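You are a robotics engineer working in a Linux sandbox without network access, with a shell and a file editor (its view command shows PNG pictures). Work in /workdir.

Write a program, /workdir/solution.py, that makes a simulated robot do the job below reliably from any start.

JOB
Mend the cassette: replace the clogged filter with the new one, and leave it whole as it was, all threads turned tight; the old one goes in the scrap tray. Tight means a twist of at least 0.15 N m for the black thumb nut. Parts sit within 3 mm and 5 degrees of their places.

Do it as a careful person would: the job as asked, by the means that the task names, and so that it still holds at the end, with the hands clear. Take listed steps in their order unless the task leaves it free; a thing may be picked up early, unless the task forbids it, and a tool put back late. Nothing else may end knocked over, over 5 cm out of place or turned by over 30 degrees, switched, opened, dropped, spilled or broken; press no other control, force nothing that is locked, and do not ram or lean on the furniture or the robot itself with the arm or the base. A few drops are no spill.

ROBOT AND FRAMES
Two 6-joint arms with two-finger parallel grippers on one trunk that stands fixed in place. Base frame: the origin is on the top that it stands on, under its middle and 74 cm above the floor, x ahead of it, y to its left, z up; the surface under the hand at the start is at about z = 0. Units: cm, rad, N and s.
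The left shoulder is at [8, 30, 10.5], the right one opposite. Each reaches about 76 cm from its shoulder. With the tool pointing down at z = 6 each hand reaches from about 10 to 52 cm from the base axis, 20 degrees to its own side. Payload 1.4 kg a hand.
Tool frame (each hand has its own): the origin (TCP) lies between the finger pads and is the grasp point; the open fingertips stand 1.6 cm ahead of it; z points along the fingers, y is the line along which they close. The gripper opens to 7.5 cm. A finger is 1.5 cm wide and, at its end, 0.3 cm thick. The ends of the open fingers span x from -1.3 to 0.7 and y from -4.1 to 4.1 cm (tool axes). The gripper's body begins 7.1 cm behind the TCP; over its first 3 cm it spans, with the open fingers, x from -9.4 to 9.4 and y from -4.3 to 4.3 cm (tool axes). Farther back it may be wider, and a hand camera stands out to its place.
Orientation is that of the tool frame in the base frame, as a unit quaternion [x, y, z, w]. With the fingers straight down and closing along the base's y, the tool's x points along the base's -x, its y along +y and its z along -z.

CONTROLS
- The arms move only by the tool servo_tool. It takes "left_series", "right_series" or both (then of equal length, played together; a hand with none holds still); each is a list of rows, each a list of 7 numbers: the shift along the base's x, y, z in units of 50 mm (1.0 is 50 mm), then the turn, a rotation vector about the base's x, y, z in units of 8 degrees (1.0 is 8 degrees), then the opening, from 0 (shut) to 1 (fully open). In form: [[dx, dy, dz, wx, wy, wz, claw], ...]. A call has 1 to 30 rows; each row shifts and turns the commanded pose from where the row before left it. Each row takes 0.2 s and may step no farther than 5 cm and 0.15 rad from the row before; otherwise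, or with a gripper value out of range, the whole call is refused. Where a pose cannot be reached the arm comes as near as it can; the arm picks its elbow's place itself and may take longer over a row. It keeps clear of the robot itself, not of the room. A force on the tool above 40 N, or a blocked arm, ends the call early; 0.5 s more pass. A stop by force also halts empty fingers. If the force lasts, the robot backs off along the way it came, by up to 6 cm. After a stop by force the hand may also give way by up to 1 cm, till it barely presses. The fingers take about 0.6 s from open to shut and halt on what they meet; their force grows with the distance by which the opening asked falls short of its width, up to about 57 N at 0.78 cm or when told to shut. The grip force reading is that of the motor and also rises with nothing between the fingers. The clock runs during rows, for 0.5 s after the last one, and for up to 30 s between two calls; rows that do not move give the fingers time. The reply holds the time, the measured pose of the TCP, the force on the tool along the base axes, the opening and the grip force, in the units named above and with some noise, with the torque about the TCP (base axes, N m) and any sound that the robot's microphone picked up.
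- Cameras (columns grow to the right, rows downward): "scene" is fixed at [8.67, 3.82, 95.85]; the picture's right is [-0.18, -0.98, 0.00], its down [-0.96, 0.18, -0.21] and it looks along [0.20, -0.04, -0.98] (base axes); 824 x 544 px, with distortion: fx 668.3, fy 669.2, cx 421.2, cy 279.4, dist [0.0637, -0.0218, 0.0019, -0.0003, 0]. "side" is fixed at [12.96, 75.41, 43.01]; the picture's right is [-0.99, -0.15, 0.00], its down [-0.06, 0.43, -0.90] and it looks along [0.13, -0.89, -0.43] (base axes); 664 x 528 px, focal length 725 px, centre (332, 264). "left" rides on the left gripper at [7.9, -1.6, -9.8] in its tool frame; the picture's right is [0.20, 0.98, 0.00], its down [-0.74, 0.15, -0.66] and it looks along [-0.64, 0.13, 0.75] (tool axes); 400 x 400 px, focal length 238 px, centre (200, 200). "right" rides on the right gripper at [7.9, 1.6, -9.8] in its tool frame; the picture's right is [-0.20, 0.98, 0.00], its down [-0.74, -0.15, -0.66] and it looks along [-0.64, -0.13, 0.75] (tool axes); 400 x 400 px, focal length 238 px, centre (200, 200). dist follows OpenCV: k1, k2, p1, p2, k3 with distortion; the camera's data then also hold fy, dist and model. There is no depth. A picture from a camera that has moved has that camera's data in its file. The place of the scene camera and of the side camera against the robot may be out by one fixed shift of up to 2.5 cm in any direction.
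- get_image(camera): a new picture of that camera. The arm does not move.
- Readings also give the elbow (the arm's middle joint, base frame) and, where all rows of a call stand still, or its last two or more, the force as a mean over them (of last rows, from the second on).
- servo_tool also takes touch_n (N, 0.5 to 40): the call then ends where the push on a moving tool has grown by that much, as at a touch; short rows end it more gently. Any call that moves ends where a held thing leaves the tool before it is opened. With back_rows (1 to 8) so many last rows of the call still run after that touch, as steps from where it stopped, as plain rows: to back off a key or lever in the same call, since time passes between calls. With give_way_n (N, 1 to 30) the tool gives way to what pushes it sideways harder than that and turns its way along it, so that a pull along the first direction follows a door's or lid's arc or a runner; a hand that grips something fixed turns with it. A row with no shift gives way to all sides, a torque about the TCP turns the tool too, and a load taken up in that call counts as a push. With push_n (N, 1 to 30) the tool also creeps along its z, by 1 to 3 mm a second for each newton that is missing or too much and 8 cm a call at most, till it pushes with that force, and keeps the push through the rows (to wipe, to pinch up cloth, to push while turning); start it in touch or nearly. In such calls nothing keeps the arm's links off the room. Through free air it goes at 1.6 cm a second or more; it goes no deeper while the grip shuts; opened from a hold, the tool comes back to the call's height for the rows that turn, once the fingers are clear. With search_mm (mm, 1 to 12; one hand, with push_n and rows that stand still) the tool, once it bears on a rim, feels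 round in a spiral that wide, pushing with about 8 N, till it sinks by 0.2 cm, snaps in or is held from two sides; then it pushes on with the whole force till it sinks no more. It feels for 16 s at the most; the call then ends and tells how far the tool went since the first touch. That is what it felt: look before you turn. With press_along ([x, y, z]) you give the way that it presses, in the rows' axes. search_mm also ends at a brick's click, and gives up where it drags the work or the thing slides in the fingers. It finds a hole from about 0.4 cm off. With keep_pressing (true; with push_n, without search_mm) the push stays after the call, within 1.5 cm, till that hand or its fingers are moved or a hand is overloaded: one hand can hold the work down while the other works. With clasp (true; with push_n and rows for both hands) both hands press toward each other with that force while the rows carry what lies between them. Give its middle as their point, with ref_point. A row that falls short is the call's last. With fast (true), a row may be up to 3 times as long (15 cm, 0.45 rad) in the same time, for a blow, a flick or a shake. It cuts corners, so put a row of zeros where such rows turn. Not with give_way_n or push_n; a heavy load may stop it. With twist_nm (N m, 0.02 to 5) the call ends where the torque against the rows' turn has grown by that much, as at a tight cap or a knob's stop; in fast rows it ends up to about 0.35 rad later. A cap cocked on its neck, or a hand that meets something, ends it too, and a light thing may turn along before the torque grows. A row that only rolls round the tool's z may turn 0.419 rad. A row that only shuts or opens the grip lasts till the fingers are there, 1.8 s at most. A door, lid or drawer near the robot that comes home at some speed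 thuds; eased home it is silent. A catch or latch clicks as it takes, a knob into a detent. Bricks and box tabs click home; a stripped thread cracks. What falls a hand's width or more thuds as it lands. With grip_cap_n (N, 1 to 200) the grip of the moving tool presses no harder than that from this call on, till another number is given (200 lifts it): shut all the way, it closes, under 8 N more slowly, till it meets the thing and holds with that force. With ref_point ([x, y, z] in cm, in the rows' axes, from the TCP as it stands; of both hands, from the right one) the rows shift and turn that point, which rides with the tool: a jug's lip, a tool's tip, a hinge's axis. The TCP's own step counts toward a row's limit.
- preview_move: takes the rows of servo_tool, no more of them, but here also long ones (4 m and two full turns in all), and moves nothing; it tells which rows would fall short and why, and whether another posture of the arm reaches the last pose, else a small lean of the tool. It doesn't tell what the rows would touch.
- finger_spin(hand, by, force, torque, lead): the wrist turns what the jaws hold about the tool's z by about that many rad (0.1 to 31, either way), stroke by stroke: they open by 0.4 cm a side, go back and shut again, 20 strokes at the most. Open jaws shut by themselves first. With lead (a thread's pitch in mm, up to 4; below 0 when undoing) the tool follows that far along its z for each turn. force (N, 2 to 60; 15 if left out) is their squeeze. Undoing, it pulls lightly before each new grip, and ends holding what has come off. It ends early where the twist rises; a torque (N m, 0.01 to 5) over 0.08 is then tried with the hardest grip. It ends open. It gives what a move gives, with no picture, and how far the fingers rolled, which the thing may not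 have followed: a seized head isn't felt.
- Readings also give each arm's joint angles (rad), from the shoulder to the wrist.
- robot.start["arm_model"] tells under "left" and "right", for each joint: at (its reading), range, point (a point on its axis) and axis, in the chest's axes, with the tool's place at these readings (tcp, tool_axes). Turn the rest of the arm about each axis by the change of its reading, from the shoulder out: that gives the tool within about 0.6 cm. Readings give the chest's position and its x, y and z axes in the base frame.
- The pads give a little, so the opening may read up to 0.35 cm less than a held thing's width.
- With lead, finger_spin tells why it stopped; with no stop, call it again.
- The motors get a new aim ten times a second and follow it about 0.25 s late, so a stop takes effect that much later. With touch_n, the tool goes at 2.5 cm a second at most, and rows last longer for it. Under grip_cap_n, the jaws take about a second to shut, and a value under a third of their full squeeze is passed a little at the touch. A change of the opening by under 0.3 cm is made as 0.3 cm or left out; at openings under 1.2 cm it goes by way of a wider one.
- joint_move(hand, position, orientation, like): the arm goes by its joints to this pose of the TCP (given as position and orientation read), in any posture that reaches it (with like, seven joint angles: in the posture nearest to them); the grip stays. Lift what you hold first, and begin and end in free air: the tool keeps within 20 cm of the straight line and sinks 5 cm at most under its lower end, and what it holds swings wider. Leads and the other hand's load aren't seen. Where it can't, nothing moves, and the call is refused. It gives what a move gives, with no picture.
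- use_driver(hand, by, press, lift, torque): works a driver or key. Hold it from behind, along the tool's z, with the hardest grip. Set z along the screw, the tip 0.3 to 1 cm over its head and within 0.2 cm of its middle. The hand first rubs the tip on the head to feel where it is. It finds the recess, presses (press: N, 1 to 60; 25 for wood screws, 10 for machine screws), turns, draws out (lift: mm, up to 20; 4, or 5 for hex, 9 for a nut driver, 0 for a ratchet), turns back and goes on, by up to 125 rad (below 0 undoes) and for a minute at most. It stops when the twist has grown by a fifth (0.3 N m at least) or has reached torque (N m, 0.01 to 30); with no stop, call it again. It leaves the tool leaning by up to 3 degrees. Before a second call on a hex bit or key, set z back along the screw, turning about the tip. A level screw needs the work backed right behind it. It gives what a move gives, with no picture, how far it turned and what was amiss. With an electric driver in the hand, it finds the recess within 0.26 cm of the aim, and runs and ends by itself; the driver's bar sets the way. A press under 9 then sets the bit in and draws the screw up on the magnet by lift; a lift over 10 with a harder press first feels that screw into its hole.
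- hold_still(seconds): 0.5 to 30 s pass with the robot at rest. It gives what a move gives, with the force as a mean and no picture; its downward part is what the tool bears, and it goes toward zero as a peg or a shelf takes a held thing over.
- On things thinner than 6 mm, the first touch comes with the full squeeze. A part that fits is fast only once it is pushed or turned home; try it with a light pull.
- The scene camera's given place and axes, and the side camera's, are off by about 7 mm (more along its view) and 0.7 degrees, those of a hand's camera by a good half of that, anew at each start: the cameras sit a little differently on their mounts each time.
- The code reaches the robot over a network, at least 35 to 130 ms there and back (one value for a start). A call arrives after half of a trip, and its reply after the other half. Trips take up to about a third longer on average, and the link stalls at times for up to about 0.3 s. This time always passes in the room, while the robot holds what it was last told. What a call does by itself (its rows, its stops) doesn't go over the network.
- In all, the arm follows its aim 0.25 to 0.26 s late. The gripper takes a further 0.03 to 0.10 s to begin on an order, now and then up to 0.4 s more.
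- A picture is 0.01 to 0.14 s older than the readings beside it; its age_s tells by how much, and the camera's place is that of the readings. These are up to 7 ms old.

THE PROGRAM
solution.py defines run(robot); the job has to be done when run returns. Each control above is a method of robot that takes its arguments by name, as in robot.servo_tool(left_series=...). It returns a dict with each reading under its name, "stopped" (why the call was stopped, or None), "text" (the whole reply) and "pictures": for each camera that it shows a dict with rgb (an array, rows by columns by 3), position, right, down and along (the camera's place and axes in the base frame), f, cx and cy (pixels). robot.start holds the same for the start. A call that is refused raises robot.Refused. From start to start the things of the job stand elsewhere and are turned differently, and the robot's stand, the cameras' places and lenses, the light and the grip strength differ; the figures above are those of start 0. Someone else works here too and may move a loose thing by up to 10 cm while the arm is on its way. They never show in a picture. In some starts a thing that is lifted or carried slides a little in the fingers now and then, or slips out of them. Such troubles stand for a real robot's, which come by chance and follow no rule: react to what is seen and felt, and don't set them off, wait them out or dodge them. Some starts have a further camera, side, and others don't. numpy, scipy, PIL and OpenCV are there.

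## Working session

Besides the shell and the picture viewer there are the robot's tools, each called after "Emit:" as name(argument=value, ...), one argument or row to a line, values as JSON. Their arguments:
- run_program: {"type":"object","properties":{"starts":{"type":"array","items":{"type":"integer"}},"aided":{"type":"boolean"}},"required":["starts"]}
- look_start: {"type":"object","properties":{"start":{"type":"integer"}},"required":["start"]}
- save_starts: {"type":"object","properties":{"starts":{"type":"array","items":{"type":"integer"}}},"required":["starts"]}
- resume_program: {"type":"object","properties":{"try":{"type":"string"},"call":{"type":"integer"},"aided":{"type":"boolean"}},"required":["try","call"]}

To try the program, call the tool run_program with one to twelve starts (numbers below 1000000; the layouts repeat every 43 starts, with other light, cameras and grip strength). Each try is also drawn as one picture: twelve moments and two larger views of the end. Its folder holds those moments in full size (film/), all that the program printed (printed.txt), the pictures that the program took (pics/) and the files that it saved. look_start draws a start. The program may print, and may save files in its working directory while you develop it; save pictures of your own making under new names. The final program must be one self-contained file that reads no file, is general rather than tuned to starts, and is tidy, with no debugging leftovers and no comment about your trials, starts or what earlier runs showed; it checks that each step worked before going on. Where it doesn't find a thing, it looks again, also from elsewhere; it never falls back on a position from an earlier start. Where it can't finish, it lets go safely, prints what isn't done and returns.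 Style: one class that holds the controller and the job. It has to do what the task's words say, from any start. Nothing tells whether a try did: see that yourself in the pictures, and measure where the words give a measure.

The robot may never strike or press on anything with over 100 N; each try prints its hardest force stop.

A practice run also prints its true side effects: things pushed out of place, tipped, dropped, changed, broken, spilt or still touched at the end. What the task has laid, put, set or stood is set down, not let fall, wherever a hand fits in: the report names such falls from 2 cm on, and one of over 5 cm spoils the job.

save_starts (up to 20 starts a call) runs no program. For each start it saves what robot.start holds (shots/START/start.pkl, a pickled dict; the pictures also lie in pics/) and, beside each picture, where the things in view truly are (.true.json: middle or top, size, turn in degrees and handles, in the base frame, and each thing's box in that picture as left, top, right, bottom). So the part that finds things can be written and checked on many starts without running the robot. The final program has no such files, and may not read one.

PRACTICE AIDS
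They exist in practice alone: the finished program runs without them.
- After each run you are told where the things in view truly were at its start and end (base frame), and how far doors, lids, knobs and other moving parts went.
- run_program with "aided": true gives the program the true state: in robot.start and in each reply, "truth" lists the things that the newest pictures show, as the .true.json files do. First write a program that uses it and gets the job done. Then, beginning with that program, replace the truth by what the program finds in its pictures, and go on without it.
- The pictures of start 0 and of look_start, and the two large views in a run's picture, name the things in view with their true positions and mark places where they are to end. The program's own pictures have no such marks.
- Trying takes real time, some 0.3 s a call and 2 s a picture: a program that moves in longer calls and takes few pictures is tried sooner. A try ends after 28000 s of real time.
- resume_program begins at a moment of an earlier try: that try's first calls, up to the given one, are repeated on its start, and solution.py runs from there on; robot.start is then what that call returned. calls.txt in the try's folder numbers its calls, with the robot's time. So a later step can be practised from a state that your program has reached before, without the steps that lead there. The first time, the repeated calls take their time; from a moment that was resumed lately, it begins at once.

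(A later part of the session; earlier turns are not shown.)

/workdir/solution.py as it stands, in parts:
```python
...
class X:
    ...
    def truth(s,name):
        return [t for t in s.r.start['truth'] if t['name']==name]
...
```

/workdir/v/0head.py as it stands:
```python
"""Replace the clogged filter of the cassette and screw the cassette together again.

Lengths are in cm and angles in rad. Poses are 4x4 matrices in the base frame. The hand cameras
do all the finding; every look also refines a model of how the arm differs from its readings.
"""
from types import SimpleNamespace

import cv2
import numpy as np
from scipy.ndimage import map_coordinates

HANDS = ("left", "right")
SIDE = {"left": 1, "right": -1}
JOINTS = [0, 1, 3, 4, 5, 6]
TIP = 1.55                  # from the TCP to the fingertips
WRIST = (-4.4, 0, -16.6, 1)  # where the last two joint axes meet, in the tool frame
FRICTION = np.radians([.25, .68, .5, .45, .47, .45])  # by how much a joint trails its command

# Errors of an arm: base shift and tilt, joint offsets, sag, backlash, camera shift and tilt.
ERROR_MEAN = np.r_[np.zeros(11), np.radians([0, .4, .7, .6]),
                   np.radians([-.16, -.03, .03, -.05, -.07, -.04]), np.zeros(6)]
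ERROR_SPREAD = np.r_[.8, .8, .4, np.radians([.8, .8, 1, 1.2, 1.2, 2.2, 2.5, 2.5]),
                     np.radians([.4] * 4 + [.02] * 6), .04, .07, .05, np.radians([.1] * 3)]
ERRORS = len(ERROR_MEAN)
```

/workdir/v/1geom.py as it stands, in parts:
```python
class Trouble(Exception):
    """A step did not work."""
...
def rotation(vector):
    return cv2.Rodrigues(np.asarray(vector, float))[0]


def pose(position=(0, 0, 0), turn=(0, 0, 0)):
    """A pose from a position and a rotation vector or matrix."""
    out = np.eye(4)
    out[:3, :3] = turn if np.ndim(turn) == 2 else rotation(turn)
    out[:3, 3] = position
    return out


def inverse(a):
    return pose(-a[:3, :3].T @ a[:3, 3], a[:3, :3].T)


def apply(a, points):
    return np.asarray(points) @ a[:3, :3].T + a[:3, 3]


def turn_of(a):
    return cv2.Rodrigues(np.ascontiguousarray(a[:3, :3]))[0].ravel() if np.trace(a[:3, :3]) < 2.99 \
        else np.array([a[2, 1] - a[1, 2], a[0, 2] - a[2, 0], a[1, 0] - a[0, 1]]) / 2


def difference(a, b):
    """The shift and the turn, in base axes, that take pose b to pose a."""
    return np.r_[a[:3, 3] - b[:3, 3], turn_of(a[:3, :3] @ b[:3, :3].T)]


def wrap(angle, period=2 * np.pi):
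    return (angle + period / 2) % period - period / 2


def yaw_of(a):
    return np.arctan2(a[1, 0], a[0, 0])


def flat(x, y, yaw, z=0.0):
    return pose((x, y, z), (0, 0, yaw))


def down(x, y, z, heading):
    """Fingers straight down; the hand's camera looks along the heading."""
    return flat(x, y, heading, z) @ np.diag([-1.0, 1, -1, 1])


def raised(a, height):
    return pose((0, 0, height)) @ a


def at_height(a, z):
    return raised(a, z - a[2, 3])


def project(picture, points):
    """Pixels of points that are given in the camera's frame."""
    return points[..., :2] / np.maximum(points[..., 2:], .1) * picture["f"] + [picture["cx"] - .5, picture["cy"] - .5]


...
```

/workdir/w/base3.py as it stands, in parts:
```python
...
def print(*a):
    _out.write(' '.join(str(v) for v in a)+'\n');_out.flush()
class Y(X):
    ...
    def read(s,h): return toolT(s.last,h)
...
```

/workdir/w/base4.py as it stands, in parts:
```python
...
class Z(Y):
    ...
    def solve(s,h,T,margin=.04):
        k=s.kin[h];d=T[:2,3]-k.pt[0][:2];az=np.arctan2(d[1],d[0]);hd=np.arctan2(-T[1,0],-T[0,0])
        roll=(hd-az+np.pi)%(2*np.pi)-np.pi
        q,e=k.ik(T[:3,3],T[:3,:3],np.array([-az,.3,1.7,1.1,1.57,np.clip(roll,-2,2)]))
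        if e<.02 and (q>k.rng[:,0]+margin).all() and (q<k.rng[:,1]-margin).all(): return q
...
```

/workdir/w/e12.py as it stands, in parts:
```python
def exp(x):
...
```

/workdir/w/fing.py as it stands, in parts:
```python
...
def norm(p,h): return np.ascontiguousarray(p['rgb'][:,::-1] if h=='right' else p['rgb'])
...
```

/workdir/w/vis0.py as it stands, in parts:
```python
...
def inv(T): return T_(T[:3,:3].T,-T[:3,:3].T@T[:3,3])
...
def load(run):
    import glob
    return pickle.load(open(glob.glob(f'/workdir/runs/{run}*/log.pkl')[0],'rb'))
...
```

View /workdir/w/a.png

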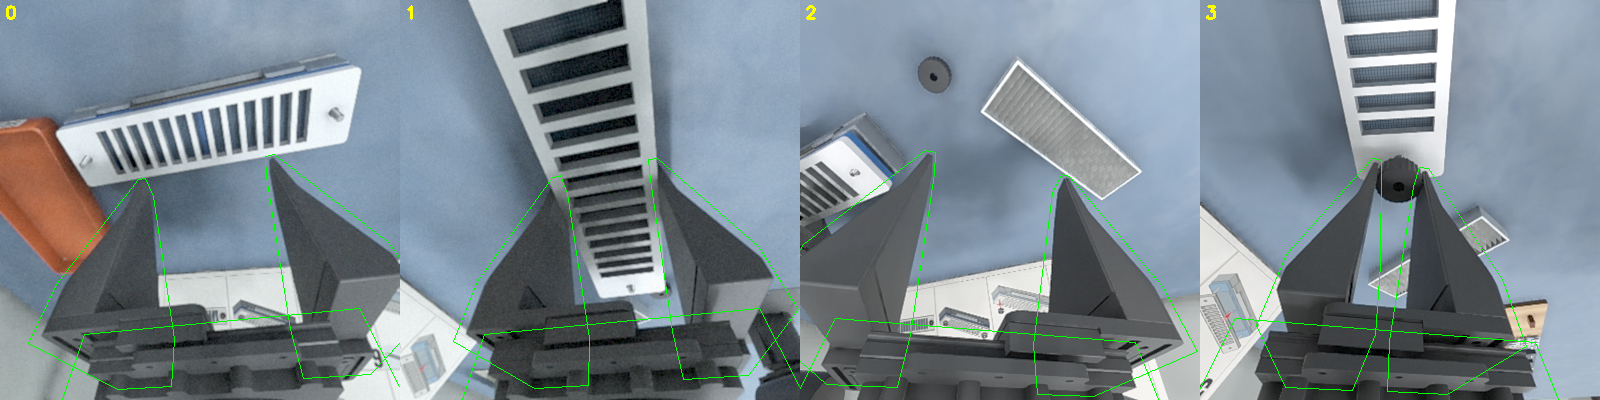

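```bash
cd /workdir/v; cat > 2shape.py <<'E'


# ---------------------------------------------------------------- what the things look like
# An edge point is a row: x, y, z where it faces away from the camera, z where it faces the camera,
# outward normal (2), and +1 if the thing's own colour channel is brighter inside than outside.

def rectangle(length, width, top, bottom=None, sign=1, step=.5, margin=.5, x=0.0):
    rows = []
    for span, reach, along, across in ((length, width, (1, 0), (0, 1)), (width, length, (0, 1), (1, 0))):
        count = int((span - 2 * margin) / step) + 1
        for t in (np.arange(count) - (count - 1) / 2) * step:
            for normal in (np.array(across), -np.array(across)):
                place = np.multiply(along, t) + normal * reach / 2 + (x, 0)
                rows.append([*place, top, top if bottom is None else bottom, *normal, sign])
    return np.array(rows)


def circle(radius, top, bottom, sign, count, x=0.0):
    angles = np.arange(count) * 2 * np.pi / count
    return np.array([[x + radius * c, radius * s, top, bottom, c, s, sign] for c, s in zip(np.cos(angles), np.sin(angles))])


def whiteness(rgb):
    return rgb.min(2)


SHAPES = {
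    "grille": SimpleNamespace(size=(22.8, 5.6, .8), channel=whiteness, edges=np.vstack(
        [rectangle(22.8, 5.6, .8, 0)] + [rectangle(.9, 4.2, .8, None, -1, .7, .3, i * 1.3) for i in range(-6, 7)])),
}

# Straight outlines of the open fingers as the left camera sees them: from, to, side, points.
FINGER_LINES = np.array([
    [.70, -2.43, -5.22, .69, -.68, -1.01, -1, 14], [.66, -.65, -.5, .65, -.36, 1.15, -1, 5],
    [.66, -.22, 1.56, .64, -.08, 1.54, -1, 2], [-.76, .04, 1.07, -6.16, -.3, -4.88, -1, 18],
    [-5.07, .2, -3.69, -.81, -.04, 1.08, 1, 14], [-.45, -.01, 1.45, .3, 0, 1.53, 1, 3],
    [.64, .08, 1.54, .66, .22, 1.56, 1, 2], [.67, .34, 1.15, .66, .77, -1.15, 1, 7],
    [.67, .92, -1.54, .68, 2.23, -4.69, 1, 12], [.59, 2.39, -4.95, .56, 2.44, -6.7, 1, 8],
    [.07, -2.5, -7.05, .05, -.37, -7.05, 0, 8]])
FINGER_HULL = np.array([(x, y, 1.65) for x in (.75, -.7) for y in (-.15, .35)] + [(.75, 1, -1.4)]
                       + [(x, y, z) for x in (.75, -6.4) for y in (-.5, 2.6) for z in (-5, -7.2)])
LEFT_CAMERA = pose((7.865, -1.627, -9.766), rotation(turn_of(np.array(
    [[.2026, -.7385, -.6431], [.9793, .1531, .1327], [0, -.6566, .7542]]))))


def find_edges(image, picture, points, tangents, outward, reach):
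    """Looks across each expected edge (camera frame) for the steepest fall in brightness.

    Returns the pixels, their normals, how far along them the edge lies, and its strength.
    """
    pixels = project(picture, points)
    along = project(picture, points + .01 * tangents) - pixels
    along /= np.linalg.norm(along, axis=1)[:, None] + 1e-12
    normals = along[:, ::-1] * (-1, 1)
    normals *= np.sign(((project(picture, points + .01 * outward) - pixels) * normals).sum(1))[:, None]
    steps = np.arange(-reach - 1, reach + 1.01, .25)
    samples = pixels[:, None, None] + normals[:, None, None] * steps[:, None, None] + along[:, None, None] * np.c_[[-1, 0, 1]]
    profile = map_coordinates(image, [samples[..., 1], samples[..., 0]], order=1, mode="nearest").mean(2)
    fall, steps = profile[:, :-4] - profile[:, 4:], steps[2:-2]
    best = (fall * np.exp(-.5 * (steps / reach) ** 2))[:, 2:-2].argmax(1) + 2
    before, peak, after = (fall[np.arange(len(best)), best + k] for k in (-2, 0, 2))
    offsets = steps[best] + .5 * np.clip(.5 * (before - after) / np.minimum(before - 2 * peak + after, -1e-6), -1, 1)
    return pixels, normals, offsets, peak


def fit_edges(image, picture, hidden, edges_at, guess, spread, reaches, contrast):
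    """Fits a pose (camera frame) to edges in an image, starting from a guess with a 6x6 covariance.

    edges_at(eye) gives points, tangents and normals towards the dark, all in the thing's frame.
    """
    change, weight = np.zeros(7), np.zeros((7, 7))
    weight[:6, :6], weight[6, 6] = np.linalg.inv(spread), 4.0
    for reach in reaches:
        now = guess @ pose(change[:3], change[3:6])
        points, tangents, outward = edges_at(inverse(now)[:3, 3])
        pixels, normals, offsets, strength = find_edges(
            image, picture, apply(now, points), tangents @ now[:3, :3].T, outward @ now[:3, :3].T, reach)
        cells = np.clip(np.rint(pixels), 0, np.array(hidden.shape[::-1]) - 1).astype(int)
        shown = ~hidden[cells[:, 1], cells[:, 0]]
        targets = (pixels * normals).sum(1) + offsets
        for _ in range(4):
            now = guess @ pose(change[:3], change[3:6])
            seen = apply(now, points)
            depth = np.maximum(seen[:, 2:], .1)
            misses = targets - (project(picture, seen) * normals).sum(1) - change[6]
            slope = picture["f"] * np.c_[normals, -(normals * seen[:, :2]).sum(1)[:, None] / depth] / depth @ now[:3, :3]
            jacobian = np.c_[slope, np.cross(points, slope), np.ones(len(points))]
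            trust = shown * np.clip(strength / contrast - .2, 0, 1) / (1 + (misses / (.3 * reach)) ** 2) ** 2 / (.25 * reach) ** 2
            information = jacobian.T @ (jacobian * trust[:, None]) + weight
            change += np.linalg.solve(information, jacobian.T @ (trust * misses) - weight @ change)
    matched = shown & (np.abs(misses) < .9) & (strength > .3 * contrast)
    return SimpleNamespace(pose=guess @ pose(change[:3], change[3:6]), change=change[:6], shown=shown, matched=matched,
                           spread=np.linalg.inv(information)[:6, :6], share=matched.sum() / max(shown.sum(), 1),
                           surprise=change[:6] @ weight[:6, :6] @ change[:6])


def outline(edges, eye):
    """Points, tangents and normals towards the dark of a thing's edges as seen from the eye."""
    facing = ((eye[:2] - edges[:, :2]) * edges[:, 4:6]).sum(1) > 0
    zero = np.zeros(len(edges))
    return (np.c_[edges[:, :2], np.where(facing, edges[:, 3], edges[:, 2])],
            np.c_[-edges[:, 5], edges[:, 4], zero], np.c_[edges[:, 4:6] * edges[:, 6:], zero])


def camera_on_hand(picture, hand):
    """Measures where a hand's camera sits in the tool frame, from a picture of the open fingers."""
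    blue = picture["rgb"][:, ::SIDE[hand], 2].astype(np.float32)
    points, tangents = [], []
    for line in FINGER_LINES:
        for t in np.linspace(0, 1, int(line[7])):
            points.append(line[:3] * (1 - t) + line[3:6] * t + (0, 3.75 * line[6], 0))
            tangents.append((line[3:6] - line[:3]) / np.linalg.norm(line[3:6] - line[:3]))
    points, tangents = apply(inverse(LEFT_CAMERA), points), np.array(tangents) @ LEFT_CAMERA[:3, :3]
    outward = np.cross(points, tangents)
    normals = outward[:, :2] / np.linalg.norm(outward[:, :2], axis=1)[:, None]
    rise = np.dstack(np.gradient(cv2.GaussianBlur(np.log(blue + 10), (0, 0), 1.5))[::-1])
    shifts = np.mgrid[-.8:.81:.08, -.8:.81:.08, -1.5:1.51:.15].reshape(3, -1).T
    cells = np.clip(np.rint(project(picture, points + shifts[:, None])), 0, len(blue) - 1).astype(int)
    scores = np.clip(-(rise[cells[..., 1], cells[..., 0]] * normals).sum(2), -.03, .08).sum(1)
    fit = fit_edges(blue, picture, np.zeros(blue.shape, bool), lambda eye: (points, tangents, outward),
                    pose(shifts[scores.argmax()]), np.diag([.3, .3, .5, .0045, .0045, .0045]) ** 2, (4, 3, 2, 1.5, 1.5), 20)
    camera = LEFT_CAMERA @ inverse(fit.pose)
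    return np.diag([1, SIDE[hand], 1, 1]) @ camera @ np.diag([SIDE[hand], 1, 1, 1]), fit.share
E
cat > 3arm.py <<'E'


class CassetteJob:
    def __init__(self, robot):
        self.robot = robot
        self.reading = robot.start
        self.arms = {hand: self.new_arm(hand, i) for i, hand in enumerate(HANDS)}
        self.things = {name: SimpleNamespace(name=name, shape=shape, level=0.0, known=False,
                                             slot=slice(2 * ERRORS + 3 * i, 2 * ERRORS + 3 * i + 3))
                       for i, (name, shape) in enumerate(SHAPES.items())}
        # One estimate holds the errors of both arms and x, y and yaw of every thing.
        self.state = np.r_[ERROR_MEAN, ERROR_MEAN, np.zeros(3 * len(SHAPES))]
        self.doubt = np.diag(np.r_[ERROR_SPREAD, ERROR_SPREAD, np.ones(3 * len(SHAPES))] ** 2)
        self.take_reading(robot.start)

    # ------------------------------------------------------------ the arms

    def new_arm(self, hand, index):
        model = self.reading["arm_model"][hand]
        chest = pose(self.reading["chest position"], np.array(self.reading["chest axes"]).T)
        axes = np.array(model["axis"])[JOINTS] @ chest[:3, :3].T
        tool = pose(model["tcp"], rotation(turn_of(np.array(model["tool_axes"]).T)))
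        at = np.array(model["at"])[JOINTS]
        return SimpleNamespace(
            at=at, q=at, limits=np.array(model["range"])[JOINTS], points=apply(chest, model["point"])[JOINTS],
            axes=axes / np.linalg.norm(axes, axis=1)[:, None], tool=chest @ tool,
            errors=slice(index * ERRORS, (index + 1) * ERRORS), slack=np.zeros(6), lag=np.zeros(6),
            camera=camera_on_hand(self.reading["pictures"][hand], hand)[0], opening=1.0, held=None)

    def chain(self, hand, q):
        """The tool's pose as the readings give it at these joint angles, and its Jacobian."""
        arm, frame, points, axes = self.arms[hand], np.eye(4), [], []
        for point, axis, angle in zip(arm.points, arm.axes, q - arm.at):
            points.append(apply(frame, point))
            axes.append(frame[:3, :3] @ axis)
            turn = rotation(axis * angle)
            frame = frame @ pose(point - turn @ point, turn)
        tool = frame @ arm.tool
        return tool, np.c_[np.cross(axes, tool[:3, 3] - points), axes].T

    def tool(self, hand, q=None, slack=None, state=None):
        """Where the tool truly is."""
        arm = self.arms[hand]
        q = arm.q if q is None else q
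        errors = (self.state if state is None else state)[arm.errors]
        sag = np.r_[0, errors[11:15], 0] * -self.chain(hand, q)[1][2] / 30
        play = errors[15:21] * (arm.slack if slack is None else slack)
        base = pose(arm.points[0] + errors[:3], (errors[3], errors[4], 0)) @ pose(-arm.points[0])
        return base @ self.chain(hand, q + errors[5:11] + sag + play)[0]

    def eye(self, hand, q=None, slack=None, state=None):
        """Where the hand's camera truly is."""
        errors = (self.state if state is None else state)[self.arms[hand].errors]
        return self.tool(hand, q, slack, state) @ self.arms[hand].camera @ pose(errors[21:24], errors[24:27])

    def roll_for(self, hand, goal):
        """The roll joint's angle, roughly, for a pose with the fingers down."""
        x, y = (goal @ WRIST)[:2] - self.arms[hand].points[0, :2]
        return wrap(yaw_of(-goal) - np.arctan2(y, x))

    def joints_for(self, hand, goal, near=None, slack=np.zeros(6)):
        """Joint angles that truly put the tool at the goal, or None."""
        arm, roll = self.arms[hand], self.roll_for(hand, goal)
        x, y = (goal @ WRIST)[:2] - arm.points[0, :2]
        q = np.array([-np.arctan2(y, x), .3, 1.7, 1.1, 1.57, roll]) if near is None else near
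        scale = np.repeat([1, 20], 3)
        for _ in range(14):
            miss = difference(goal, self.tool(hand, q, slack)) * scale
            if np.abs(miss).max() < .004:
                return q
            jacobian = self.chain(hand, q)[1] * scale[:, None]
            step = np.linalg.solve(jacobian.T @ jacobian + .2 * np.eye(6), jacobian.T @ miss)
            q = q + step * min(1, .5 / np.abs(step).max())
        return None

    def room(self, hand, goal):
        """How far (rad) the joints stay from their limits at the goal; below 0 it is out of reach."""
        q, limits = self.joints_for(hand, goal), self.arms[hand].limits
        return -1.0 if q is None else min((q - limits[:, 0]).min(), (limits[:, 1] - q).min())

    def take_reading(self, reply):
        self.reading = reply
        for hand, arm in self.arms.items():
            q = np.array(reply[hand + "_joint angles"])[JOINTS]
            tool, jacobian = self.chain(hand, q)
            jacobian = jacobian[:3]
            q = q + jacobian.T @ np.linalg.solve(jacobian @ jacobian.T + 900 * np.eye(3), reply[hand + "_position"] - tool[:3, 3])
            moved = q - arm.q
            arm.slack = np.clip(arm.slack + moved / .003, -1, 1)
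            arm.q, arm.lag = q, arm.lag - moved
            offsets = np.arange(5, 11) + arm.errors.start
            self.doubt[offsets, offsets] += 1e-6 * np.abs(moved)

    def send(self, hand, path, openings=None, free=True, **options):
        """Moves through joint angles, one row each, and leads every joint by its friction.

        Returns why the call was stopped, if it was.
        """
        arm, rows = self.arms[hand], []
        before, start, lead = arm.q, arm.q, arm.lag
        last = self.chain(hand, arm.q + arm.lag)[0]
        for q, opening in zip(path, openings or [arm.opening] * len(path)):
            push = np.clip((q - before) / .002, -1, 1)
            lead = lead + np.abs(push) * (.85 * FRICTION * np.sign(push) - lead) if free else lead
            command = self.chain(hand, q + lead)[0]
            step = difference(command, last)
            rows.append([*map(float, step[:3] / 5), *map(float, np.degrees(step[3:]) / 8), float(opening)])
            before, last, arm.opening = q, command, opening
        arm.lag = path[-1] + lead - arm.q
        self.take_reading(self.robot.servo_tool(**{hand + "_series": rows}, **options))
        if self.reading["stopped"]:
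            arm.lag = np.zeros(6)
        elif free:
            settled = np.abs(arm.q - start) > .02
            arm.lag = np.where(settled, np.clip(arm.lag, -1.2 * FRICTION, 1.2 * FRICTION), arm.lag)
        return self.reading["stopped"]

    def line(self, hand, goal, step=2.0, start=None):
        """Joint angles along which the wrist goes straight to the goal."""
        arm = self.arms[hand]
        start = arm.q if start is None else start
        end = self.joints_for(hand, goal, start if np.abs(difference(goal, self.tool(hand, start))[3:]).max() < .3 else None)
        if end is None or (end < arm.limits[:, 0]).any() or (end > arm.limits[:, 1]).any():
            raise Trouble(f"the {hand} hand cannot reach {goal[:3, 3].round()}")
        slack = np.clip(arm.slack + (end - start) / .003, -1, 1)
        end = self.joints_for(hand, goal, end, slack)
        first, last = self.chain(hand, start)[0], self.chain(hand, end)[0]
        count = int(max(np.linalg.norm((last - first) @ WRIST) + 4.4 * abs(end[5] - start[5]), 1e-6) / step
                    + 1 + (np.abs(end - start)[[0, 4, 5]].sum() + abs((end - start)[1:4].sum())) / .2)
        path = []
        for t in np.arange(1, count + 1) / count:
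            q = start + t * (end - start)
            for _ in range(3):
                tool, jacobian = self.chain(hand, q)
                wrist = (tool @ WRIST)[:3]
                slope = jacobian[:3] + np.cross(jacobian[3:].T, wrist - tool[:3, 3]).T
                slope = slope[:, :3] - np.outer(slope[:, 3], (0, 1, 1))
                step_ = np.linalg.solve(slope, ((first + t * (last - first)) @ WRIST)[:3] - wrist)
                q = q + np.r_[step_, -step_[1] - step_[2], 0, step_[0] * 0]
            path.append(q)
        return path

    def move(self, hand, goal, step=2.5, within=None, **options):
        """Moves the tool to a pose; with a tolerance (cm), corrects until it is there."""
        for _ in range(5):
            path = self.line(hand, goal, step)
            for i in range(0, len(path), 30):
                if self.send(hand, path[i:i + 30], **options):
                    return self.reading["stopped"]
            miss = difference(goal, self.tool(hand))
            if within is None or np.linalg.norm(miss * (1, 1, 1, 5, 5, 10)) < within:
                break
        return None
E
cat > 4see.py <<'E'

    # ------------------------------------------------------------ seeing

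    def photograph(self, hand):
        arm = self.arms[hand]
        picture = self.robot.get_image(camera=hand)["pictures"][hand]
        hidden = np.ones(picture["rgb"].shape[:2], np.uint8)
        hidden[3:310, 3:-3] = 0
        gap = self.reading[hand + "_finger_gap"]
        for side in (-1, 1):
            self.hide(hidden, picture, apply(inverse(arm.camera), (FINGER_HULL + (0, gap / 2, 0)) * (1, side, 1)))
        return SimpleNamespace(hand=hand, picture=picture, rgb=picture["rgb"].astype(np.float32), hidden=hidden > 0,
                               q=arm.q, slack=arm.slack)

    @staticmethod
    def hide(mask, picture, points):
        hull = cv2.convexHull(np.clip(project(picture, points), -3000, 3000).astype(np.int32))
        cv2.fillConvexPoly(mask, hull, 1)
        cv2.polylines(mask, [hull], True, 1, 3)

    def place_of(self, thing, state=None):
        return flat(*(self.state if state is None else state)[thing.slot], thing.level)

    def suppose(self, thing, place, cm, rad):
        """Forgets what was known of a thing's place and takes this one, with its uncertainty."""
        self.state[thing.slot] = *place[:2, 3], yaw_of(place)
        self.doubt[thing.slot, :] = self.doubt[:, thing.slot] = 0
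        self.doubt[thing.slot, thing.slot] = np.diag([cm, cm, rad]) ** 2

    def expect(self, view, thing):
        """The thing's pose in the camera's frame, its slope against the estimate, and its covariance."""
        def relative(state):
            return inverse(self.eye(view.hand, view.q, view.slack, state)) @ self.place_of(thing, state)

        guess, slope = relative(self.state), np.zeros((6, len(self.state)))
        for i in np.r_[self.arms[view.hand].errors, thing.slot]:
            state = self.state.copy()
            state[i] += 1e-4
            slope[:, i] = difference(inverse(guess) @ relative(state), np.eye(4)) / 1e-4
        return guess, slope, slope @ self.doubt @ slope.T + np.diag([.025, .025, .03, .003, .002, .001]) ** 2

    def fit(self, view, thing, guess, spread, reaches=(4, 3, 2, 1.5, 1.5)):
        shape = thing.shape
        return fit_edges(shape.channel(view.rgb), view.picture, view.hidden, lambda eye: outline(shape.edges, eye),
                         guess, spread, reaches, 25)

    def learn(self, fit, guess, slope, spread):
        """Takes a fitted pose into the estimate."""
        gain = self.doubt @ slope.T @ np.linalg.inv(spread)
        self.state += gain @ difference(inverse(guess) @ fit.pose, np.eye(4))
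        self.doubt -= gain @ (spread - fit.spread) @ gain.T
        self.doubt = (self.doubt + self.doubt.T) / 2

    def ground(self, view, image, level, xs, ys):
        """An image redrawn from above on a level plane; hidden places are NaN."""
        points = np.dstack([*np.meshgrid(xs, ys), np.full((len(ys), len(xs)), level)])
        seen = apply(inverse(self.eye(view.hand, view.q, view.slack)), points)
        pixels = np.where(seen[..., 2:] > 1, project(view.picture, seen), -9).astype(np.float32)
        image = np.where(view.hidden.reshape(view.hidden.shape + (1,) * (image.ndim - 2)), np.nan, image)
        return cv2.remap(image.astype(np.float32), pixels[..., 0], pixels[..., 1], cv2.INTER_LINEAR,
                         borderMode=cv2.BORDER_CONSTANT, borderValue=(np.nan,) * 3)

    def candidates(self, view, thing, middle, radius, yaws, cell=.15, count=4):
        """The places around a point at which the thing's edges match the picture best."""
        edges, eye = thing.shape.edges, self.eye(view.hand, view.q, view.slack)[:3, 3]
        edges = edges[::1 + 2 * (len(edges) // 160)]
        inner, pad = int(radius / cell), int(np.hypot(*thing.shape.size[:2]) / 2 / cell) + 2
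        offsets = np.arange(-inner - pad, inner + pad + 1) * cell
        xs, ys = middle[0] + offsets, middle[1] + offsets
        image, slopes = thing.shape.channel(view.rgb), {}
        for z in np.unique(edges[:, 2:4]):
            plan = cv2.GaussianBlur(self.ground(view, image, thing.level + z, xs, ys), (5, 5), .9)
            gy, gx = np.nan_to_num(np.gradient(plan))
            slopes[z] = np.array([gx, gy]) / np.sqrt(gx ** 2 + gy ** 2 + 25)
        size = 2 * inner + 1
        best, best_yaw = np.full((size, size), -1.0), np.zeros((size, size))
        for yaw in yaws:
            turn, answers, score = rotation((0, 0, yaw))[:2, :2], {}, np.zeros((size, size), np.float32)
            for edge in edges:
                key = tuple(edge[2:])
                if key not in answers:
                    nx, ny = (turn @ edge[4:6]).tolist()
                    facing = (eye[0] - xs) * nx + ((eye[1] - ys) * ny)[:, None] > 0
                    near, far = (-float(edge[6]) * (slopes[z][0] * nx + slopes[z][1] * ny) for z in (edge[3], edge[2]))
                    answers[key] = np.maximum(np.where(facing, near, far), -.3)
                i, j = np.rint(turn @ edge[:2] / cell).astype(int) + pad
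                score += answers[key][j:j + size, i:i + size]
            best_yaw[score > best] = yaw
            best = np.maximum(best, score)
        found = []
        for _ in range(count):
            j, i = np.unravel_index(best.argmax(), best.shape)
            found.append(flat(xs[i + pad], ys[j + pad], best_yaw[j, i], thing.level))
            cv2.circle(best, (int(i), int(j)), int(.8 / cell), -2, -1)
        return found
E
cat > t1.py <<'E'
for f in ('0head','1geom','2shape'): exec(open(f+'.py').read())
exec(open('3arm.py').read()+open('4see.py').read())
import pickle,time,sys
np.set_printoptions(precision=2,suppress=True,linewidth=200)
class Fake: pass
for s in (0,33,37):
    st,log=pickle.load(open(f'../runs/014_start{s}/log.pkl','rb'))
    r=Fake();r.start=st;J=CassetteJob(r);g=J.things['grille'];g.level=3.5
    print(s,[camera_on_hand(st['pictures'][h],h)[1] for h in HANDS])
    t=[t for t in st['truth'] if t['name']=='grille'][0];W=flat(*t['centre'][:2],np.radians(t['yaw']))
    J.suppose(g,W,1,.03);n={h:0 for h in HANDS};E=[]
    for name,tag,k,o in log:
        if name=='servo_tool': J.take_reading(o)
        else:
            h=k['camera'];r.get_image=lambda camera:o;v=J.photograph(h);guess,slope,spread=J.expect(v,g)
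            t0=time.time()
            if n[h]<3:
                C=J.candidates(v,g,J.state[g.slot],5,J.state[g.slot][2]+np.arange(-.15,.16,.03));eye=J.eye(h)
                F=[J.fit(v,g,inverse(eye)@c,spread,(6,4,3,2,1.5,1.5)) for c in C]
                print('  ',h,[(int(f.shown.sum()),round(f.share,2)) for f in F],'%.2f'%(time.time()-t0))
                f=max(F,key=lambda f:f.share);f=J.fit(v,g,f.pose,spread)
            else: f=J.fit(v,g,guess,spread,(6,4,3,2,1.5,1.5))
            n[h]+=1
            tool=J.tool(h);H=inverse(tool)@J.eye(h)
            e=difference(J.place_of(g)@inverse(f.pose)@inverse(H),tool)*[1,1,1,57,57,57]
            if n[h]<9 or f.share<.9: print('     ',n[h],round(f.share,2),e)
            else: E.append(e)
            if f.share>.85: J.learn(f,guess,slope,spread)
    print(' rms',np.sqrt(np.mean(np.square(E),0)),'max',np.abs(E).max(0),J.state[g.slot]*[1,1,57.3],t['centre'],t['yaw'])
    for h in HANDS: e=J.state[J.arms[h].errors];print('  ',e[:3],np.degrees(e[3:21]),e[21:24])
E
python3 t1.py
```

```text
0 [np.float64(0.978494623655914), np.float64(0.8494623655913979)]
   left [(236, np.float64(1.0)), (246, np.float64(0.87)), (269, np.float64(0.75)), (279, np.float64(0.69))] 0.14
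      1 1.0 [ 0.09  0.24 -0.07  0.59  0.7  -0.05]
   left [(215, np.float64(0.98)), (226, np.float64(0.87)), (224, np.float64(0.92)), (200, np.float64(0.74))] 0.14
      2 0.98 [ 0.11  0.09 -0.09  0.33  0.19  0.05]
   left [(240, np.float64(0.98)), (248, np.float64(0.9)), (254, np.float64(0.83)), (229, np.float64(0.94))] 0.14
      3 0.98 [ 0.11  0.14  0.02  0.15 -0.13  0.11]
      4 0.98 [ 0.03 -0.04  0.02 -0.01  0.03  0.02]
      5 0.98 [ 0.01  0.    0.03 -0.05  0.06 -0.05]
      6 0.99 [ 0.02 -0.02  0.01  0.01  0.07 -0.03]
      7 0.98 [ 0.01 -0.07 -0.03 -0.08 -0.04 -0.13]
      8 0.97 [-0.04  0.05  0.01  0.07 -0.04 -0.02]
   right [(280, np.float64(0.98)), (289, np.float64(0.88)), (274, np.float64(0.92)), (290, np.float64(0.81))] 0.14
      1 0.98 [-0.09 -0.41 -0.07 -1.92 -1.79 -2.58]
   right [(237, np.float64(0.75)), (223, np.float64(0.59)), (251, np.float64(0.69)), (183, np.float64(0.97))] 0.14
      2 0.97 [ 0.09 -0.    0.08  0.22  0.14 -0.09]
   right [(275, np.float64(0.98)), (281, np.float64(0.89)), (267, np.float64(0.93)), (288, np.float64(0.8))] 0.13
      3 0.98 [-0.13  0.04  0.02 -0.17 -0.01 -0.02]
      4 0.98 [-0.06  0.02 -0.03 -0.13  0.12  0.1 ]
      5 0.98 [ 0.05  0.05 -0.01  0.03 -0.07 -0.08]
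      6 0.98 [ 0.02 -0.03  0.   -0.06  0.04 -0.01]
      7 0.97 [ 0.03 -0.07 -0.    0.02  0.02 -0.01]
      8 0.96 [-0.03 -0.01 -0.    0.05  0.1  -0.03]
 rms [0.04 0.04 0.03 0.08 0.08 0.06] max [0.14 0.13 0.12 0.27 0.22 0.18] [  27.03   -0.04 -112.7 ] [27.4, 0.0, 3.9] -112.0
   [ 0.4   0.2  -0.28] [ 0.03 -1.02  0.1   0.53 -0.07  1.46 -0.92 -0.59  0.25 -0.16  1.06  0.7  -0.16 -0.03  0.02 -0.06 -0.08 -0.06] [0.   0.05 0.01]
   [-0.16 -0.17 -0.14] [-0.02 -0.73  0.39  0.19  0.09  0.7   1.87  3.04  0.22 -0.18  1.02  0.89 -0.16 -0.03  0.   -0.06 -0.08 -0.04] [ 0.02  0.06 -0.01]
33 [np.float64(0.956989247311828), np.float64(0.956989247311828)]
   left [(273, np.float64(0.99)), (273, np.float64(0.91)), (264, np.float64(0.94)), (265, np.float64(0.88))] 0.14
      1 0.99 [-0.32  0.27 -0.19 -0.09 -0.52  4.81]
   left [(222, np.float64(0.99)), (223, np.float64(0.95)), (230, np.float64(1.0)), (231, np.float64(0.97))] 0.12
      2 1.0 [ 0.34 -0.12  0.18 -0.18 -0.4  -0.11]
   left [(195, np.float64(0.71)), (215, np.float64(0.79)), (234, np.float64(0.6)), (177, np.float64(0.82))] 0.12
      3 0.94 [-0.1   0.03 -0.04 -0.13 -0.84  0.57]
      4 0.98 [ 0.04 -0.05 -0.03  0.13  0.08 -0.35]
      5 0.98 [ 0.05  0.05 -0.02  0.04  0.13 -0.03]
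      6 0.98 [ 0.01  0.03 -0.04  0.09  0.09 -0.01]
      7 0.98 [-0.    0.02  0.05 -0.    0.09 -0.11]
      8 0.99 [ 0.02  0.12 -0.02  0.1  -0.03  0.05]
   right [(253, np.float64(0.85)), (254, np.float64(0.91)), (254, np.float64(0.98)), (251, np.float64(0.93))] 0.14
      1 0.98 [ 0.61 -0.9  -0.18 -5.05 -0.8   1.63]
   right [(290, np.float64(0.98)), (290, np.float64(0.88)), (290, np.float64(0.82)), (290, np.float64(0.87))] 0.13
      2 0.99 [-0.02 -0.15  0.05 -0.23 -0.13 -0.16]
   right [(286, np.float64(0.98)), (286, np.float64(0.89)), (286, np.float64(0.81)), (287, np.float64(0.87))] 0.13
      3 0.97 [-0.07  0.    0.1  -0.12 -0.09 -0.06]
      4 0.98 [ 0.06 -0.    0.02  0.16 -0.17 -0.07]
      5 0.98 [ 0.02 -0.   -0.02 -0.03  0.1   0.04]
      6 0.98 [ 0.02  0.02 -0.04  0.05  0.12  0.1 ]
      7 0.98 [ 0.04  0.03 -0.   -0.03  0.05 -0.  ]
      8 0.98 [-0.03 -0.03 -0.04 -0.22  0.09  0.02]
 rms [0.03 0.04 0.02 0.08 0.05 0.06] max [0.11 0.12 0.05 0.19 0.17 0.15] [ 28.92  -2.05 -97.79] [29.3, -1.6, 3.9] -97.0
   [-0.24  0.14 -0.22] [-0.05 -1.51  0.43  0.9   0.06 -0.39 -0.47  4.51  0.26 -0.27  0.88  0.85 -0.15 -0.03  0.   -0.05 -0.08 -0.07] [-0.01  0.07  0.01]
   [ 0.48  0.15 -0.52] [-0.16 -0.65  0.55  0.09 -0.47  3.32  3.94 -0.63  0.47 -0.14  1.02  0.91 -0.16 -0.05  0.03 -0.09 -0.07 -0.05] [0.02 0.07 0.  ]
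37 [np.float64(0.956989247311828), np.float64(0.8817204301075269)]
   left [(211, np.float64(1.0)), (222, np.float64(0.94)), (231, np.float64(0.9)), (230, np.float64(0.89))] 0.13
      1 1.0 [ 0.44  0.82 -0.26  3.24  0.13  0.5 ]
   left [(233, np.float64(0.6)), (250, np.float64(0.66)), (174, np.float64(0.97)), (193, np.float64(0.85))] 0.13
      2 0.97 [ 0.2   0.05  0.03 -0.04  0.2   0.23]
   left [(254, np.float64(0.93)), (249, np.float64(0.9)), (238, np.float64(0.97)), (251, np.float64(0.89))] 0.14
      3 0.97 [-0.48 -1.45  0.07  0.27 -0.83  0.03]
      4 0.92 [-0.15 -0.32  0.05  0.03  0.19  0.01]
      5 0.93 [-0.05 -0.13  0.    0.04  0.03 -0.09]
      6 0.92 [ 0.01 -0.02  0.05  0.04  0.01  0.02]
      7 0.93 [ 0.34 -0.17 -0.07  0.16  0.22  0.08]
      8 0.94 [-0.09  0.01 -0.16  0.13  0.12 -0.11]
      9 0.88 [ 0.06 -0.18 -0.01 -0.03 -0.02  0.  ]
      13 0.89 [ 0.38  0.04  0.2  -0.51 -0.06  0.02]
      16 0.38 [-0.21  0.08 -0.02 -0.03  0.1  -0.02]
      17 0.29 [-0.16  0.07 -0.1  -0.    0.2   0.09]
      18 0.29 [-0.19  0.08 -0.11  0.01  0.23  0.03]
      19 0.88 [ 0.16  0.   -0.03 -0.   -0.08  0.  ]
      20 0.87 [ 0.14 -0.02  0.01 -0.06 -0.05  0.08]
      31 0.61 [ 0.08  0.23  0.13 -0.15  0.01 -0.06]
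      32 0.79 [ 0.09 -0.13 -0.02  0.01  0.03  0.05]
      33 0.88 [-0.44 -0.24  0.03 -0.14  0.   -0.05]
      34 0.89 [-0.18  0.31 -0.37 -0.29 -0.47 -0.03]
      35 0.89 [-0.12  0.13 -0.15 -0.48 -0.56 -0.02]
      36 0.88 [-0.08  0.14 -0.14 -0.27 -0.46 -0.09]
      37 0.32 [ 0.06 -0.04  0.03 -0.01 -0.16 -0.25]
      38 0.01 [-0.01 -0.01  0.   -0.01  0.   -0.01]
      39 0.37 [ 0.1   0.11  0.26 -0.18 -0.17  0.09]
      44 0.7 [-0.02  0.12 -0.03  0.16  0.09 -0.04]
   right [(212, np.float64(0.94)), (203, np.float64(1.0)), (203, np.float64(0.96)), (191, np.float64(0.99))] 0.13
      1 1.0 [ 0.49 -0.41 -0.07 -5.57 -0.3  -0.7 ]
   right [(258, np.float64(0.99)), (263, np.float64(0.89)), (255, np.float64(0.92)), (260, np.float64(0.88))] 0.14
      2 0.99 [-0.01 -0.09  0.05  0.29  0.25 -0.14]
   right [(272, np.float64(0.96)), (268, np.float64(0.91)), (271, np.float64(0.9)), (268, np.float64(0.85))] 0.14
      3 0.96 [ 0.08  0.07 -0.02 -0.03 -0.08  0.01]
      4 0.98 [ 0.04  0.   -0.04  0.24 -0.04 -0.02]
      5 0.97 [ 0.02 -0.01  0.04  0.17 -0.02 -0.08]
      6 0.97 [ 0.04 -0.02 -0.02  0.07  0.01 -0.04]
      7 0.99 [-0.01 -0.   -0.03 -0.01 -0.09  0.03]
      8 0.97 [-0.07 -0.03 -0.   -0.04 -0.13  0.04]
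 rms [0.11 0.1  0.04 0.1  0.08 0.06] max [0.42 0.33 0.15 0.31 0.2  0.14] [  27.51   -4.67 -108.93] [28.3, -4.8, 3.9] -108.0
   [-0.   -0.64 -1.03] [-0.8  -1.17  0.25  1.63 -1.68  4.35  1.75 -0.25  0.03 -0.03 -0.41  2.33 -0.15 -0.06  0.02 -0.14 -0.04 -0.01] [0.09 0.48 0.26]
   [ 0.51  0.56 -0.26] [-0.34 -1.07 -0.    0.25  0.32  3.47  2.76  1.24  0.37 -0.01  1.    0.93 -0.17 -0.02  0.04 -0.07 -0.07 -0.03] [0.03 0.04 0.  ]
```

```bash
cd /workdir/v; python3 - <<'E'
s=open('0head.py').read()
a=s.index('ERROR_MEAN =');b=s.index('ERRORS =')
s=s[:a]+'''ERROR_MEAN = np.r_[0, 0, -.25, np.radians([0, -.9, 0, 0, 0, 0, 0, 0, .3, -.1, 1, .85]),
                   np.radians([-.16, -.03, .02, -.06, -.07, -.05]), 0, .05, 0, 0, 0, 0]
ERROR_SPREAD = np.r_[.6, .6, .3, np.radians([.4, .5, 1, 1, 1, 2.5, 2.5, 2.5]),
                     np.radians([.3] * 4 + [.02] * 6), .03, .05, .04, np.radians([.1] * 3)]
'''+s[b:]
open('0head.py','w').write(s)
E
cat > dev.py <<'E'


import pickle, time
np.set_printoptions(precision=2,suppress=True,linewidth=200)
_out=open('dbg.txt','a')
def dbg(*a):
    _out.write(' '.join(('%.2f'%v if isinstance(v,(float,np.floating)) else str(v)) for v in a)+'\n');_out.flush()
D6=np.array([1,1,1,57.3,57.3,57.3])
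class Spy:
    def __init__(s,r): s.r=r;s.start=r.start;s.log=[];s.Refused=r.Refused;s.truth={};s.note(r.start);s.n=0
    def note(s,o):
        for t in o.get('truth',[]):
            if 'centre' in t and 'nut' not in t['name']: s.truth[t['name']]=t
        nuts=[t for t in o.get('truth',[]) if 'nut' in t['name']]
        if nuts: s.truth['nuts']=nuts
    def __getattr__(s,n):
        def f(**k):
            o=getattr(s.r,n)(**k);s.log.append((n,'',k,o));s.note(o);s.n+=1;return o
        return f
class Dev(CassetteJob):
    def __init__(s,robot):
        s.views=[];s.spy=Spy(robot)
        if 'arm_model' in robot.start and not RESUME: CassetteJob.__init__(s,s.spy)
        else:
            import glob
            d=pickle.load(open(glob.glob(f'/workdir/runs/{RESUME[0]}*/marks.pkl')[0],'rb'))[RESUME[1]]
            s.__dict__.update(d['job']);s.robot=s.spy;s.spy.n=d['n']
            for n,t in s.things.items(): t.shape=SHAPES[n]
        s.marks={}
    def mark(s,name):
        d={k:v for k,v in s.__dict__.items() if k not in('robot','spy','views','marks')}
        for t in s.things.values(): t.shape=None
        s.marks[name]=dict(job=pickle.loads(pickle.dumps(d)),n=s.spy.n);dbg('MARK',name,'call',s.spy.n,'t',s.reading['time_s'])
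        for n,t in s.things.items(): t.shape=SHAPES[n]
    def photograph(s,h):
        v=CassetteJob.photograph(s,h)
        s.views.append(dict(n=s.spy.n,hand=h,picture=v.picture,hidden=v.hidden,eye=s.eye(h),tool=s.tool(h),q=v.q,slack=v.slack,state=s.state.copy(),truth=dict(s.spy.truth)))
        return v
    def show(s,h,tag=''):
        o=s.reading;T=s.tool(h)
        dbg(tag,'t',o['time_s'],T[:3,3],'tilt',np.degrees(T[:2,2]),'head %.1f'%np.degrees(yaw_of(-T)),'F',np.array(o[h+'_contact_force']),'T',np.array(o[h+'_wrist_torque']),'gap',o[h+'_finger_gap'],o[h+'_finger_force'],o['stopped'] or '',*[f'{k}: {v}' for k,v in o.items() if 'sound' in k or 'reach' in k])
    def tr(s,*names):
        T=s.spy.truth
        dbg('    truth',[(t['name'][:5],*t['centre'],t['yaw'],t['tilt']) for n in names for k in T if n in k for t in (T[k] if k=='nuts' else [T[k]])])
    def save(s):
        pickle.dump(s.marks,open('marks.pkl','wb'));pickle.dump(s.views,open('views.pkl','wb'))
        pickle.dump([(n,k,{a:b for a,b in o.items() if a not in('pictures','text','truth')}) for n,_,k,o in s.spy.log],open('calls.pkl','wb'))
def run(robot):
    x=Dev(robot)
    try: exp(x)
    except Exception:
        import traceback;dbg(traceback.format_exc())
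    finally: x.save()
E
cat > x0.py <<'E'
def glook(x,h,first=False,name='grille'):
    g=x.things[name];v=x.photograph(h);guess,slope,spread=x.expect(v,g)
    if first:
        C=x.candidates(v,g,x.state[g.slot],5,x.state[g.slot][2]+np.arange(-.15,.16,.03))
        f=max([x.fit(v,g,inverse(x.eye(h))@c,spread,(6,4,3,2,1.5,1.5)) for c in C],key=lambda f:f.share);f=x.fit(v,g,f.pose,spread)
    else: f=x.fit(v,g,guess,spread,(8,6,4,3,2,1.5,1.5))
    if f.share>.8: x.learn(f,guess,slope,spread)
    dbg('   look',int(f.shown.sum()),f.share,difference(inverse(guess)@f.pose,np.eye(4))*D6,x.state[g.slot]*[1,1,57.3])
def calibrate(x):
    g=x.things['grille'];g.level=3.5;t=x.spy.truth['grille'];x.suppose(g,flat(*t['centre'][:2],np.radians(t['yaw'])),1,.03)
    for h in HANDS: x.move(h,down(20,34*SIDE[h],13,0))
    for h in HANDS:
        n=0
        for z,a,back in [(15,np.pi/2,4),(15,-np.pi/2,4),(13,0,-2),(13,np.pi,-2),(10,.9,0),(10,-.9,0),(10,2.2,0),(10,-2.2,0)]:
            W=x.place_of(g);T=at_height(W@down(0,0,0,a),z)@pose((back,0,0))
            if x.room(h,T)>.05: x.move(h,T);glook(x,h,n<2);n+=1
        x.move(h,down(20,34*SIDE[h],13,0))
def at_roll(x,h,p,z,roll):
    hd=0
    for _ in range(8): hd+=wrap(roll-x.roll_for(h,down(p[0],p[1],z,hd)))
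    return down(p[0],p[1],z,hd)
def arc(x,h,p,z0,z1,hd0,a,per):
    n=int(np.ceil(abs(a)/per));q=x.arms[h].q;P=[];sl=x.arms[h].slack
    for i in range(1,n+1):
        q1=x.joints_for(h,down(p[0],p[1],z0+(z1-z0)*i/n,hd0+a*i/n),q,sl);sl=np.clip(sl+(q1-q)/.003,-1,1);q=q1;P.append(q)
    return P
E
cat > x1.py <<'E'
RESUME=None
def exp(x):
    calibrate(x);x.mark('cal');g=x.things['grille'];h='left'
    p=apply(x.place_of(g),(-10,0,0));hd=yaw_of(x.place_of(g))+np.pi
    T=at_roll(x,h,p,9,1.2);hd=yaw_of(-T)
    x.arms[h].opening=.6
    x.move(h,T,within=.1);x.show(h);glook(x,h)
    p=apply(x.place_of(g),(-10,0,0));dbg(p)
    x.move(h,down(*p[:2],6.15,hd),step=.7);x.show(h);x.move(h,down(*p[:2],6.15,hd),within=.06);x.show(h);glook(x,h)
    x.send(h,[x.arms[h].q]*2,[0,0],grip_cap_n=40);x.show(h,'grip');x.suppose(g,x.place_of(g),.2,.02);glook(x,h)
    x.mark('grip')
    for i in range(4):
        x.send(h,x.line(h,raised(x.tool(h),-.4)),free=False);x.show(h,'press')
    for i in range(5):
        x.send(h,arc(x,h,p,x.tool(h)[2,3],x.tool(h)[2,3],yaw_of(-x.tool(h)),.1,.05),free=False);x.show(h,'undo');x.suppose(g,x.place_of(g),.2,.03);glook(x,h)
    x.tr('nut','frame')
    for tw in (.2,.2,.3,.5,.8,1.2,2):
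        x.send(h,arc(x,h,p,x.tool(h)[2,3],x.tool(h)[2,3],yaw_of(-x.tool(h)),-.7,.07),free=False,twist_nm=tw);x.show(h,f'tight {tw}');x.suppose(g,x.place_of(g),.2,.05);glook(x,h);x.tr('nut','frame')
        if x.reading['stopped']:
            x.send(h,x.line(h,raised(x.tool(h),-1.6)),free=False);x.show(h,'press')
        if x.arms[h].q[5]<-1.2: break
E
cat > mk.sh <<'E'
#!/bin/bash
cd /workdir/v; cat 0head.py 1geom.py 2shape.py 3arm.py 4see.py dev.py x0.py $1 > ../solution.py; python3 -m py_compile ../solution.py
E
chmod +x mk.sh; ./mk.sh x1.py
```

```text
(no output)
```

Emit:
run_program(
  starts=[0],
  aided=true,
)

```text
start 0: the program ran to its end; ended at 94 s after 57 calls; force stops 0; side effects: fc nut0 is still touched; picture: runs/016_start0/film.png
truly, at the start (base frame, cm): cassette frame middle [27.4, 0.0, 2.8], turned -112.0 degrees; carbon pad middle [27.4, 0.0, 0.7], turned -112.0 degrees; new filter middle [32.1, 24.4, 0.8], turned -151.0 degrees; dust screen middle [27.4, 0.0, 3.1], turned -112.0 degrees; grille middle [27.4, 0.0, 3.9], turned -112.0 degrees; black thumb nut middle [31.2, 9.3, 5.0], turned -112.0 degrees; black thumb nut middle [23.5, -9.2, 5.0], turned -112.0 degrees; clogged filter middle [27.4, 0.0, 1.9], turned -112.0 degrees; scrap tray top [33.5, -22.3, 0.4], turned -94.0 degrees; scrap tray middle [33.5, -22.3, 1.4], turned -94.0 degrees; battery lid middle [33.7, 44.2, 1.7], turned -90.0 degrees; parts board middle [27.9, 49.2, 0.8], turned -90.0 degrees; circuit board middle [30.9, 54.3, 2.1], turned -92.0 degrees; filter cassette leaflet middle [60.8, 6.0, 13.3], turned -92.0 degrees; key mat middle [21.1, 54.4, 1.2], turned -90.0 degrees; remote control leaflet middle [53.3, 66.0, 13.3], turned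 -90.0 degrees
truly, at the end (base frame, cm): cassette frame middle [31.3, 19.6, 2.8], turned 90.0 degrees; carbon pad middle [31.3, 19.6, 0.7], turned 90.0 degrees; new filter middle [42.4, 27.9, 0.8], turned -142.0 degrees; dust screen middle [31.3, 19.6, 3.1], turned 90.0 degrees; grille middle [31.3, 19.6, 3.9], turned 90.0 degrees; black thumb nut middle [31.2, 9.6, 5.0], turned 70.0 degrees; black thumb nut middle [31.3, 29.6, 5.0], turned 90.0 degrees; clogged filter middle [31.3, 19.6, 1.9], turned 90.0 degrees; scrap tray top [33.5, -22.3, 0.4], turned -94.0 degrees; scrap tray middle [33.5, -22.3, 1.4], turned -94.0 degrees; filter cassette leaflet middle [60.8, 6.0, 13.3], turned -92.0 degrees; black battery middle [26.9, 42.0, 1.5], turned -90.0 degrees; battery lid middle [33.7, 44.2, 1.7], turned -90.0 degrees; infrared window middle [20.3, 44.2, 1.4], turned -87.0 degrees; black battery middle [26.9, 46.4, 1.5], turned -90.0 degrees; parts board middle [27.9, 49.2, 0.8], turned -90.0 degrees
```

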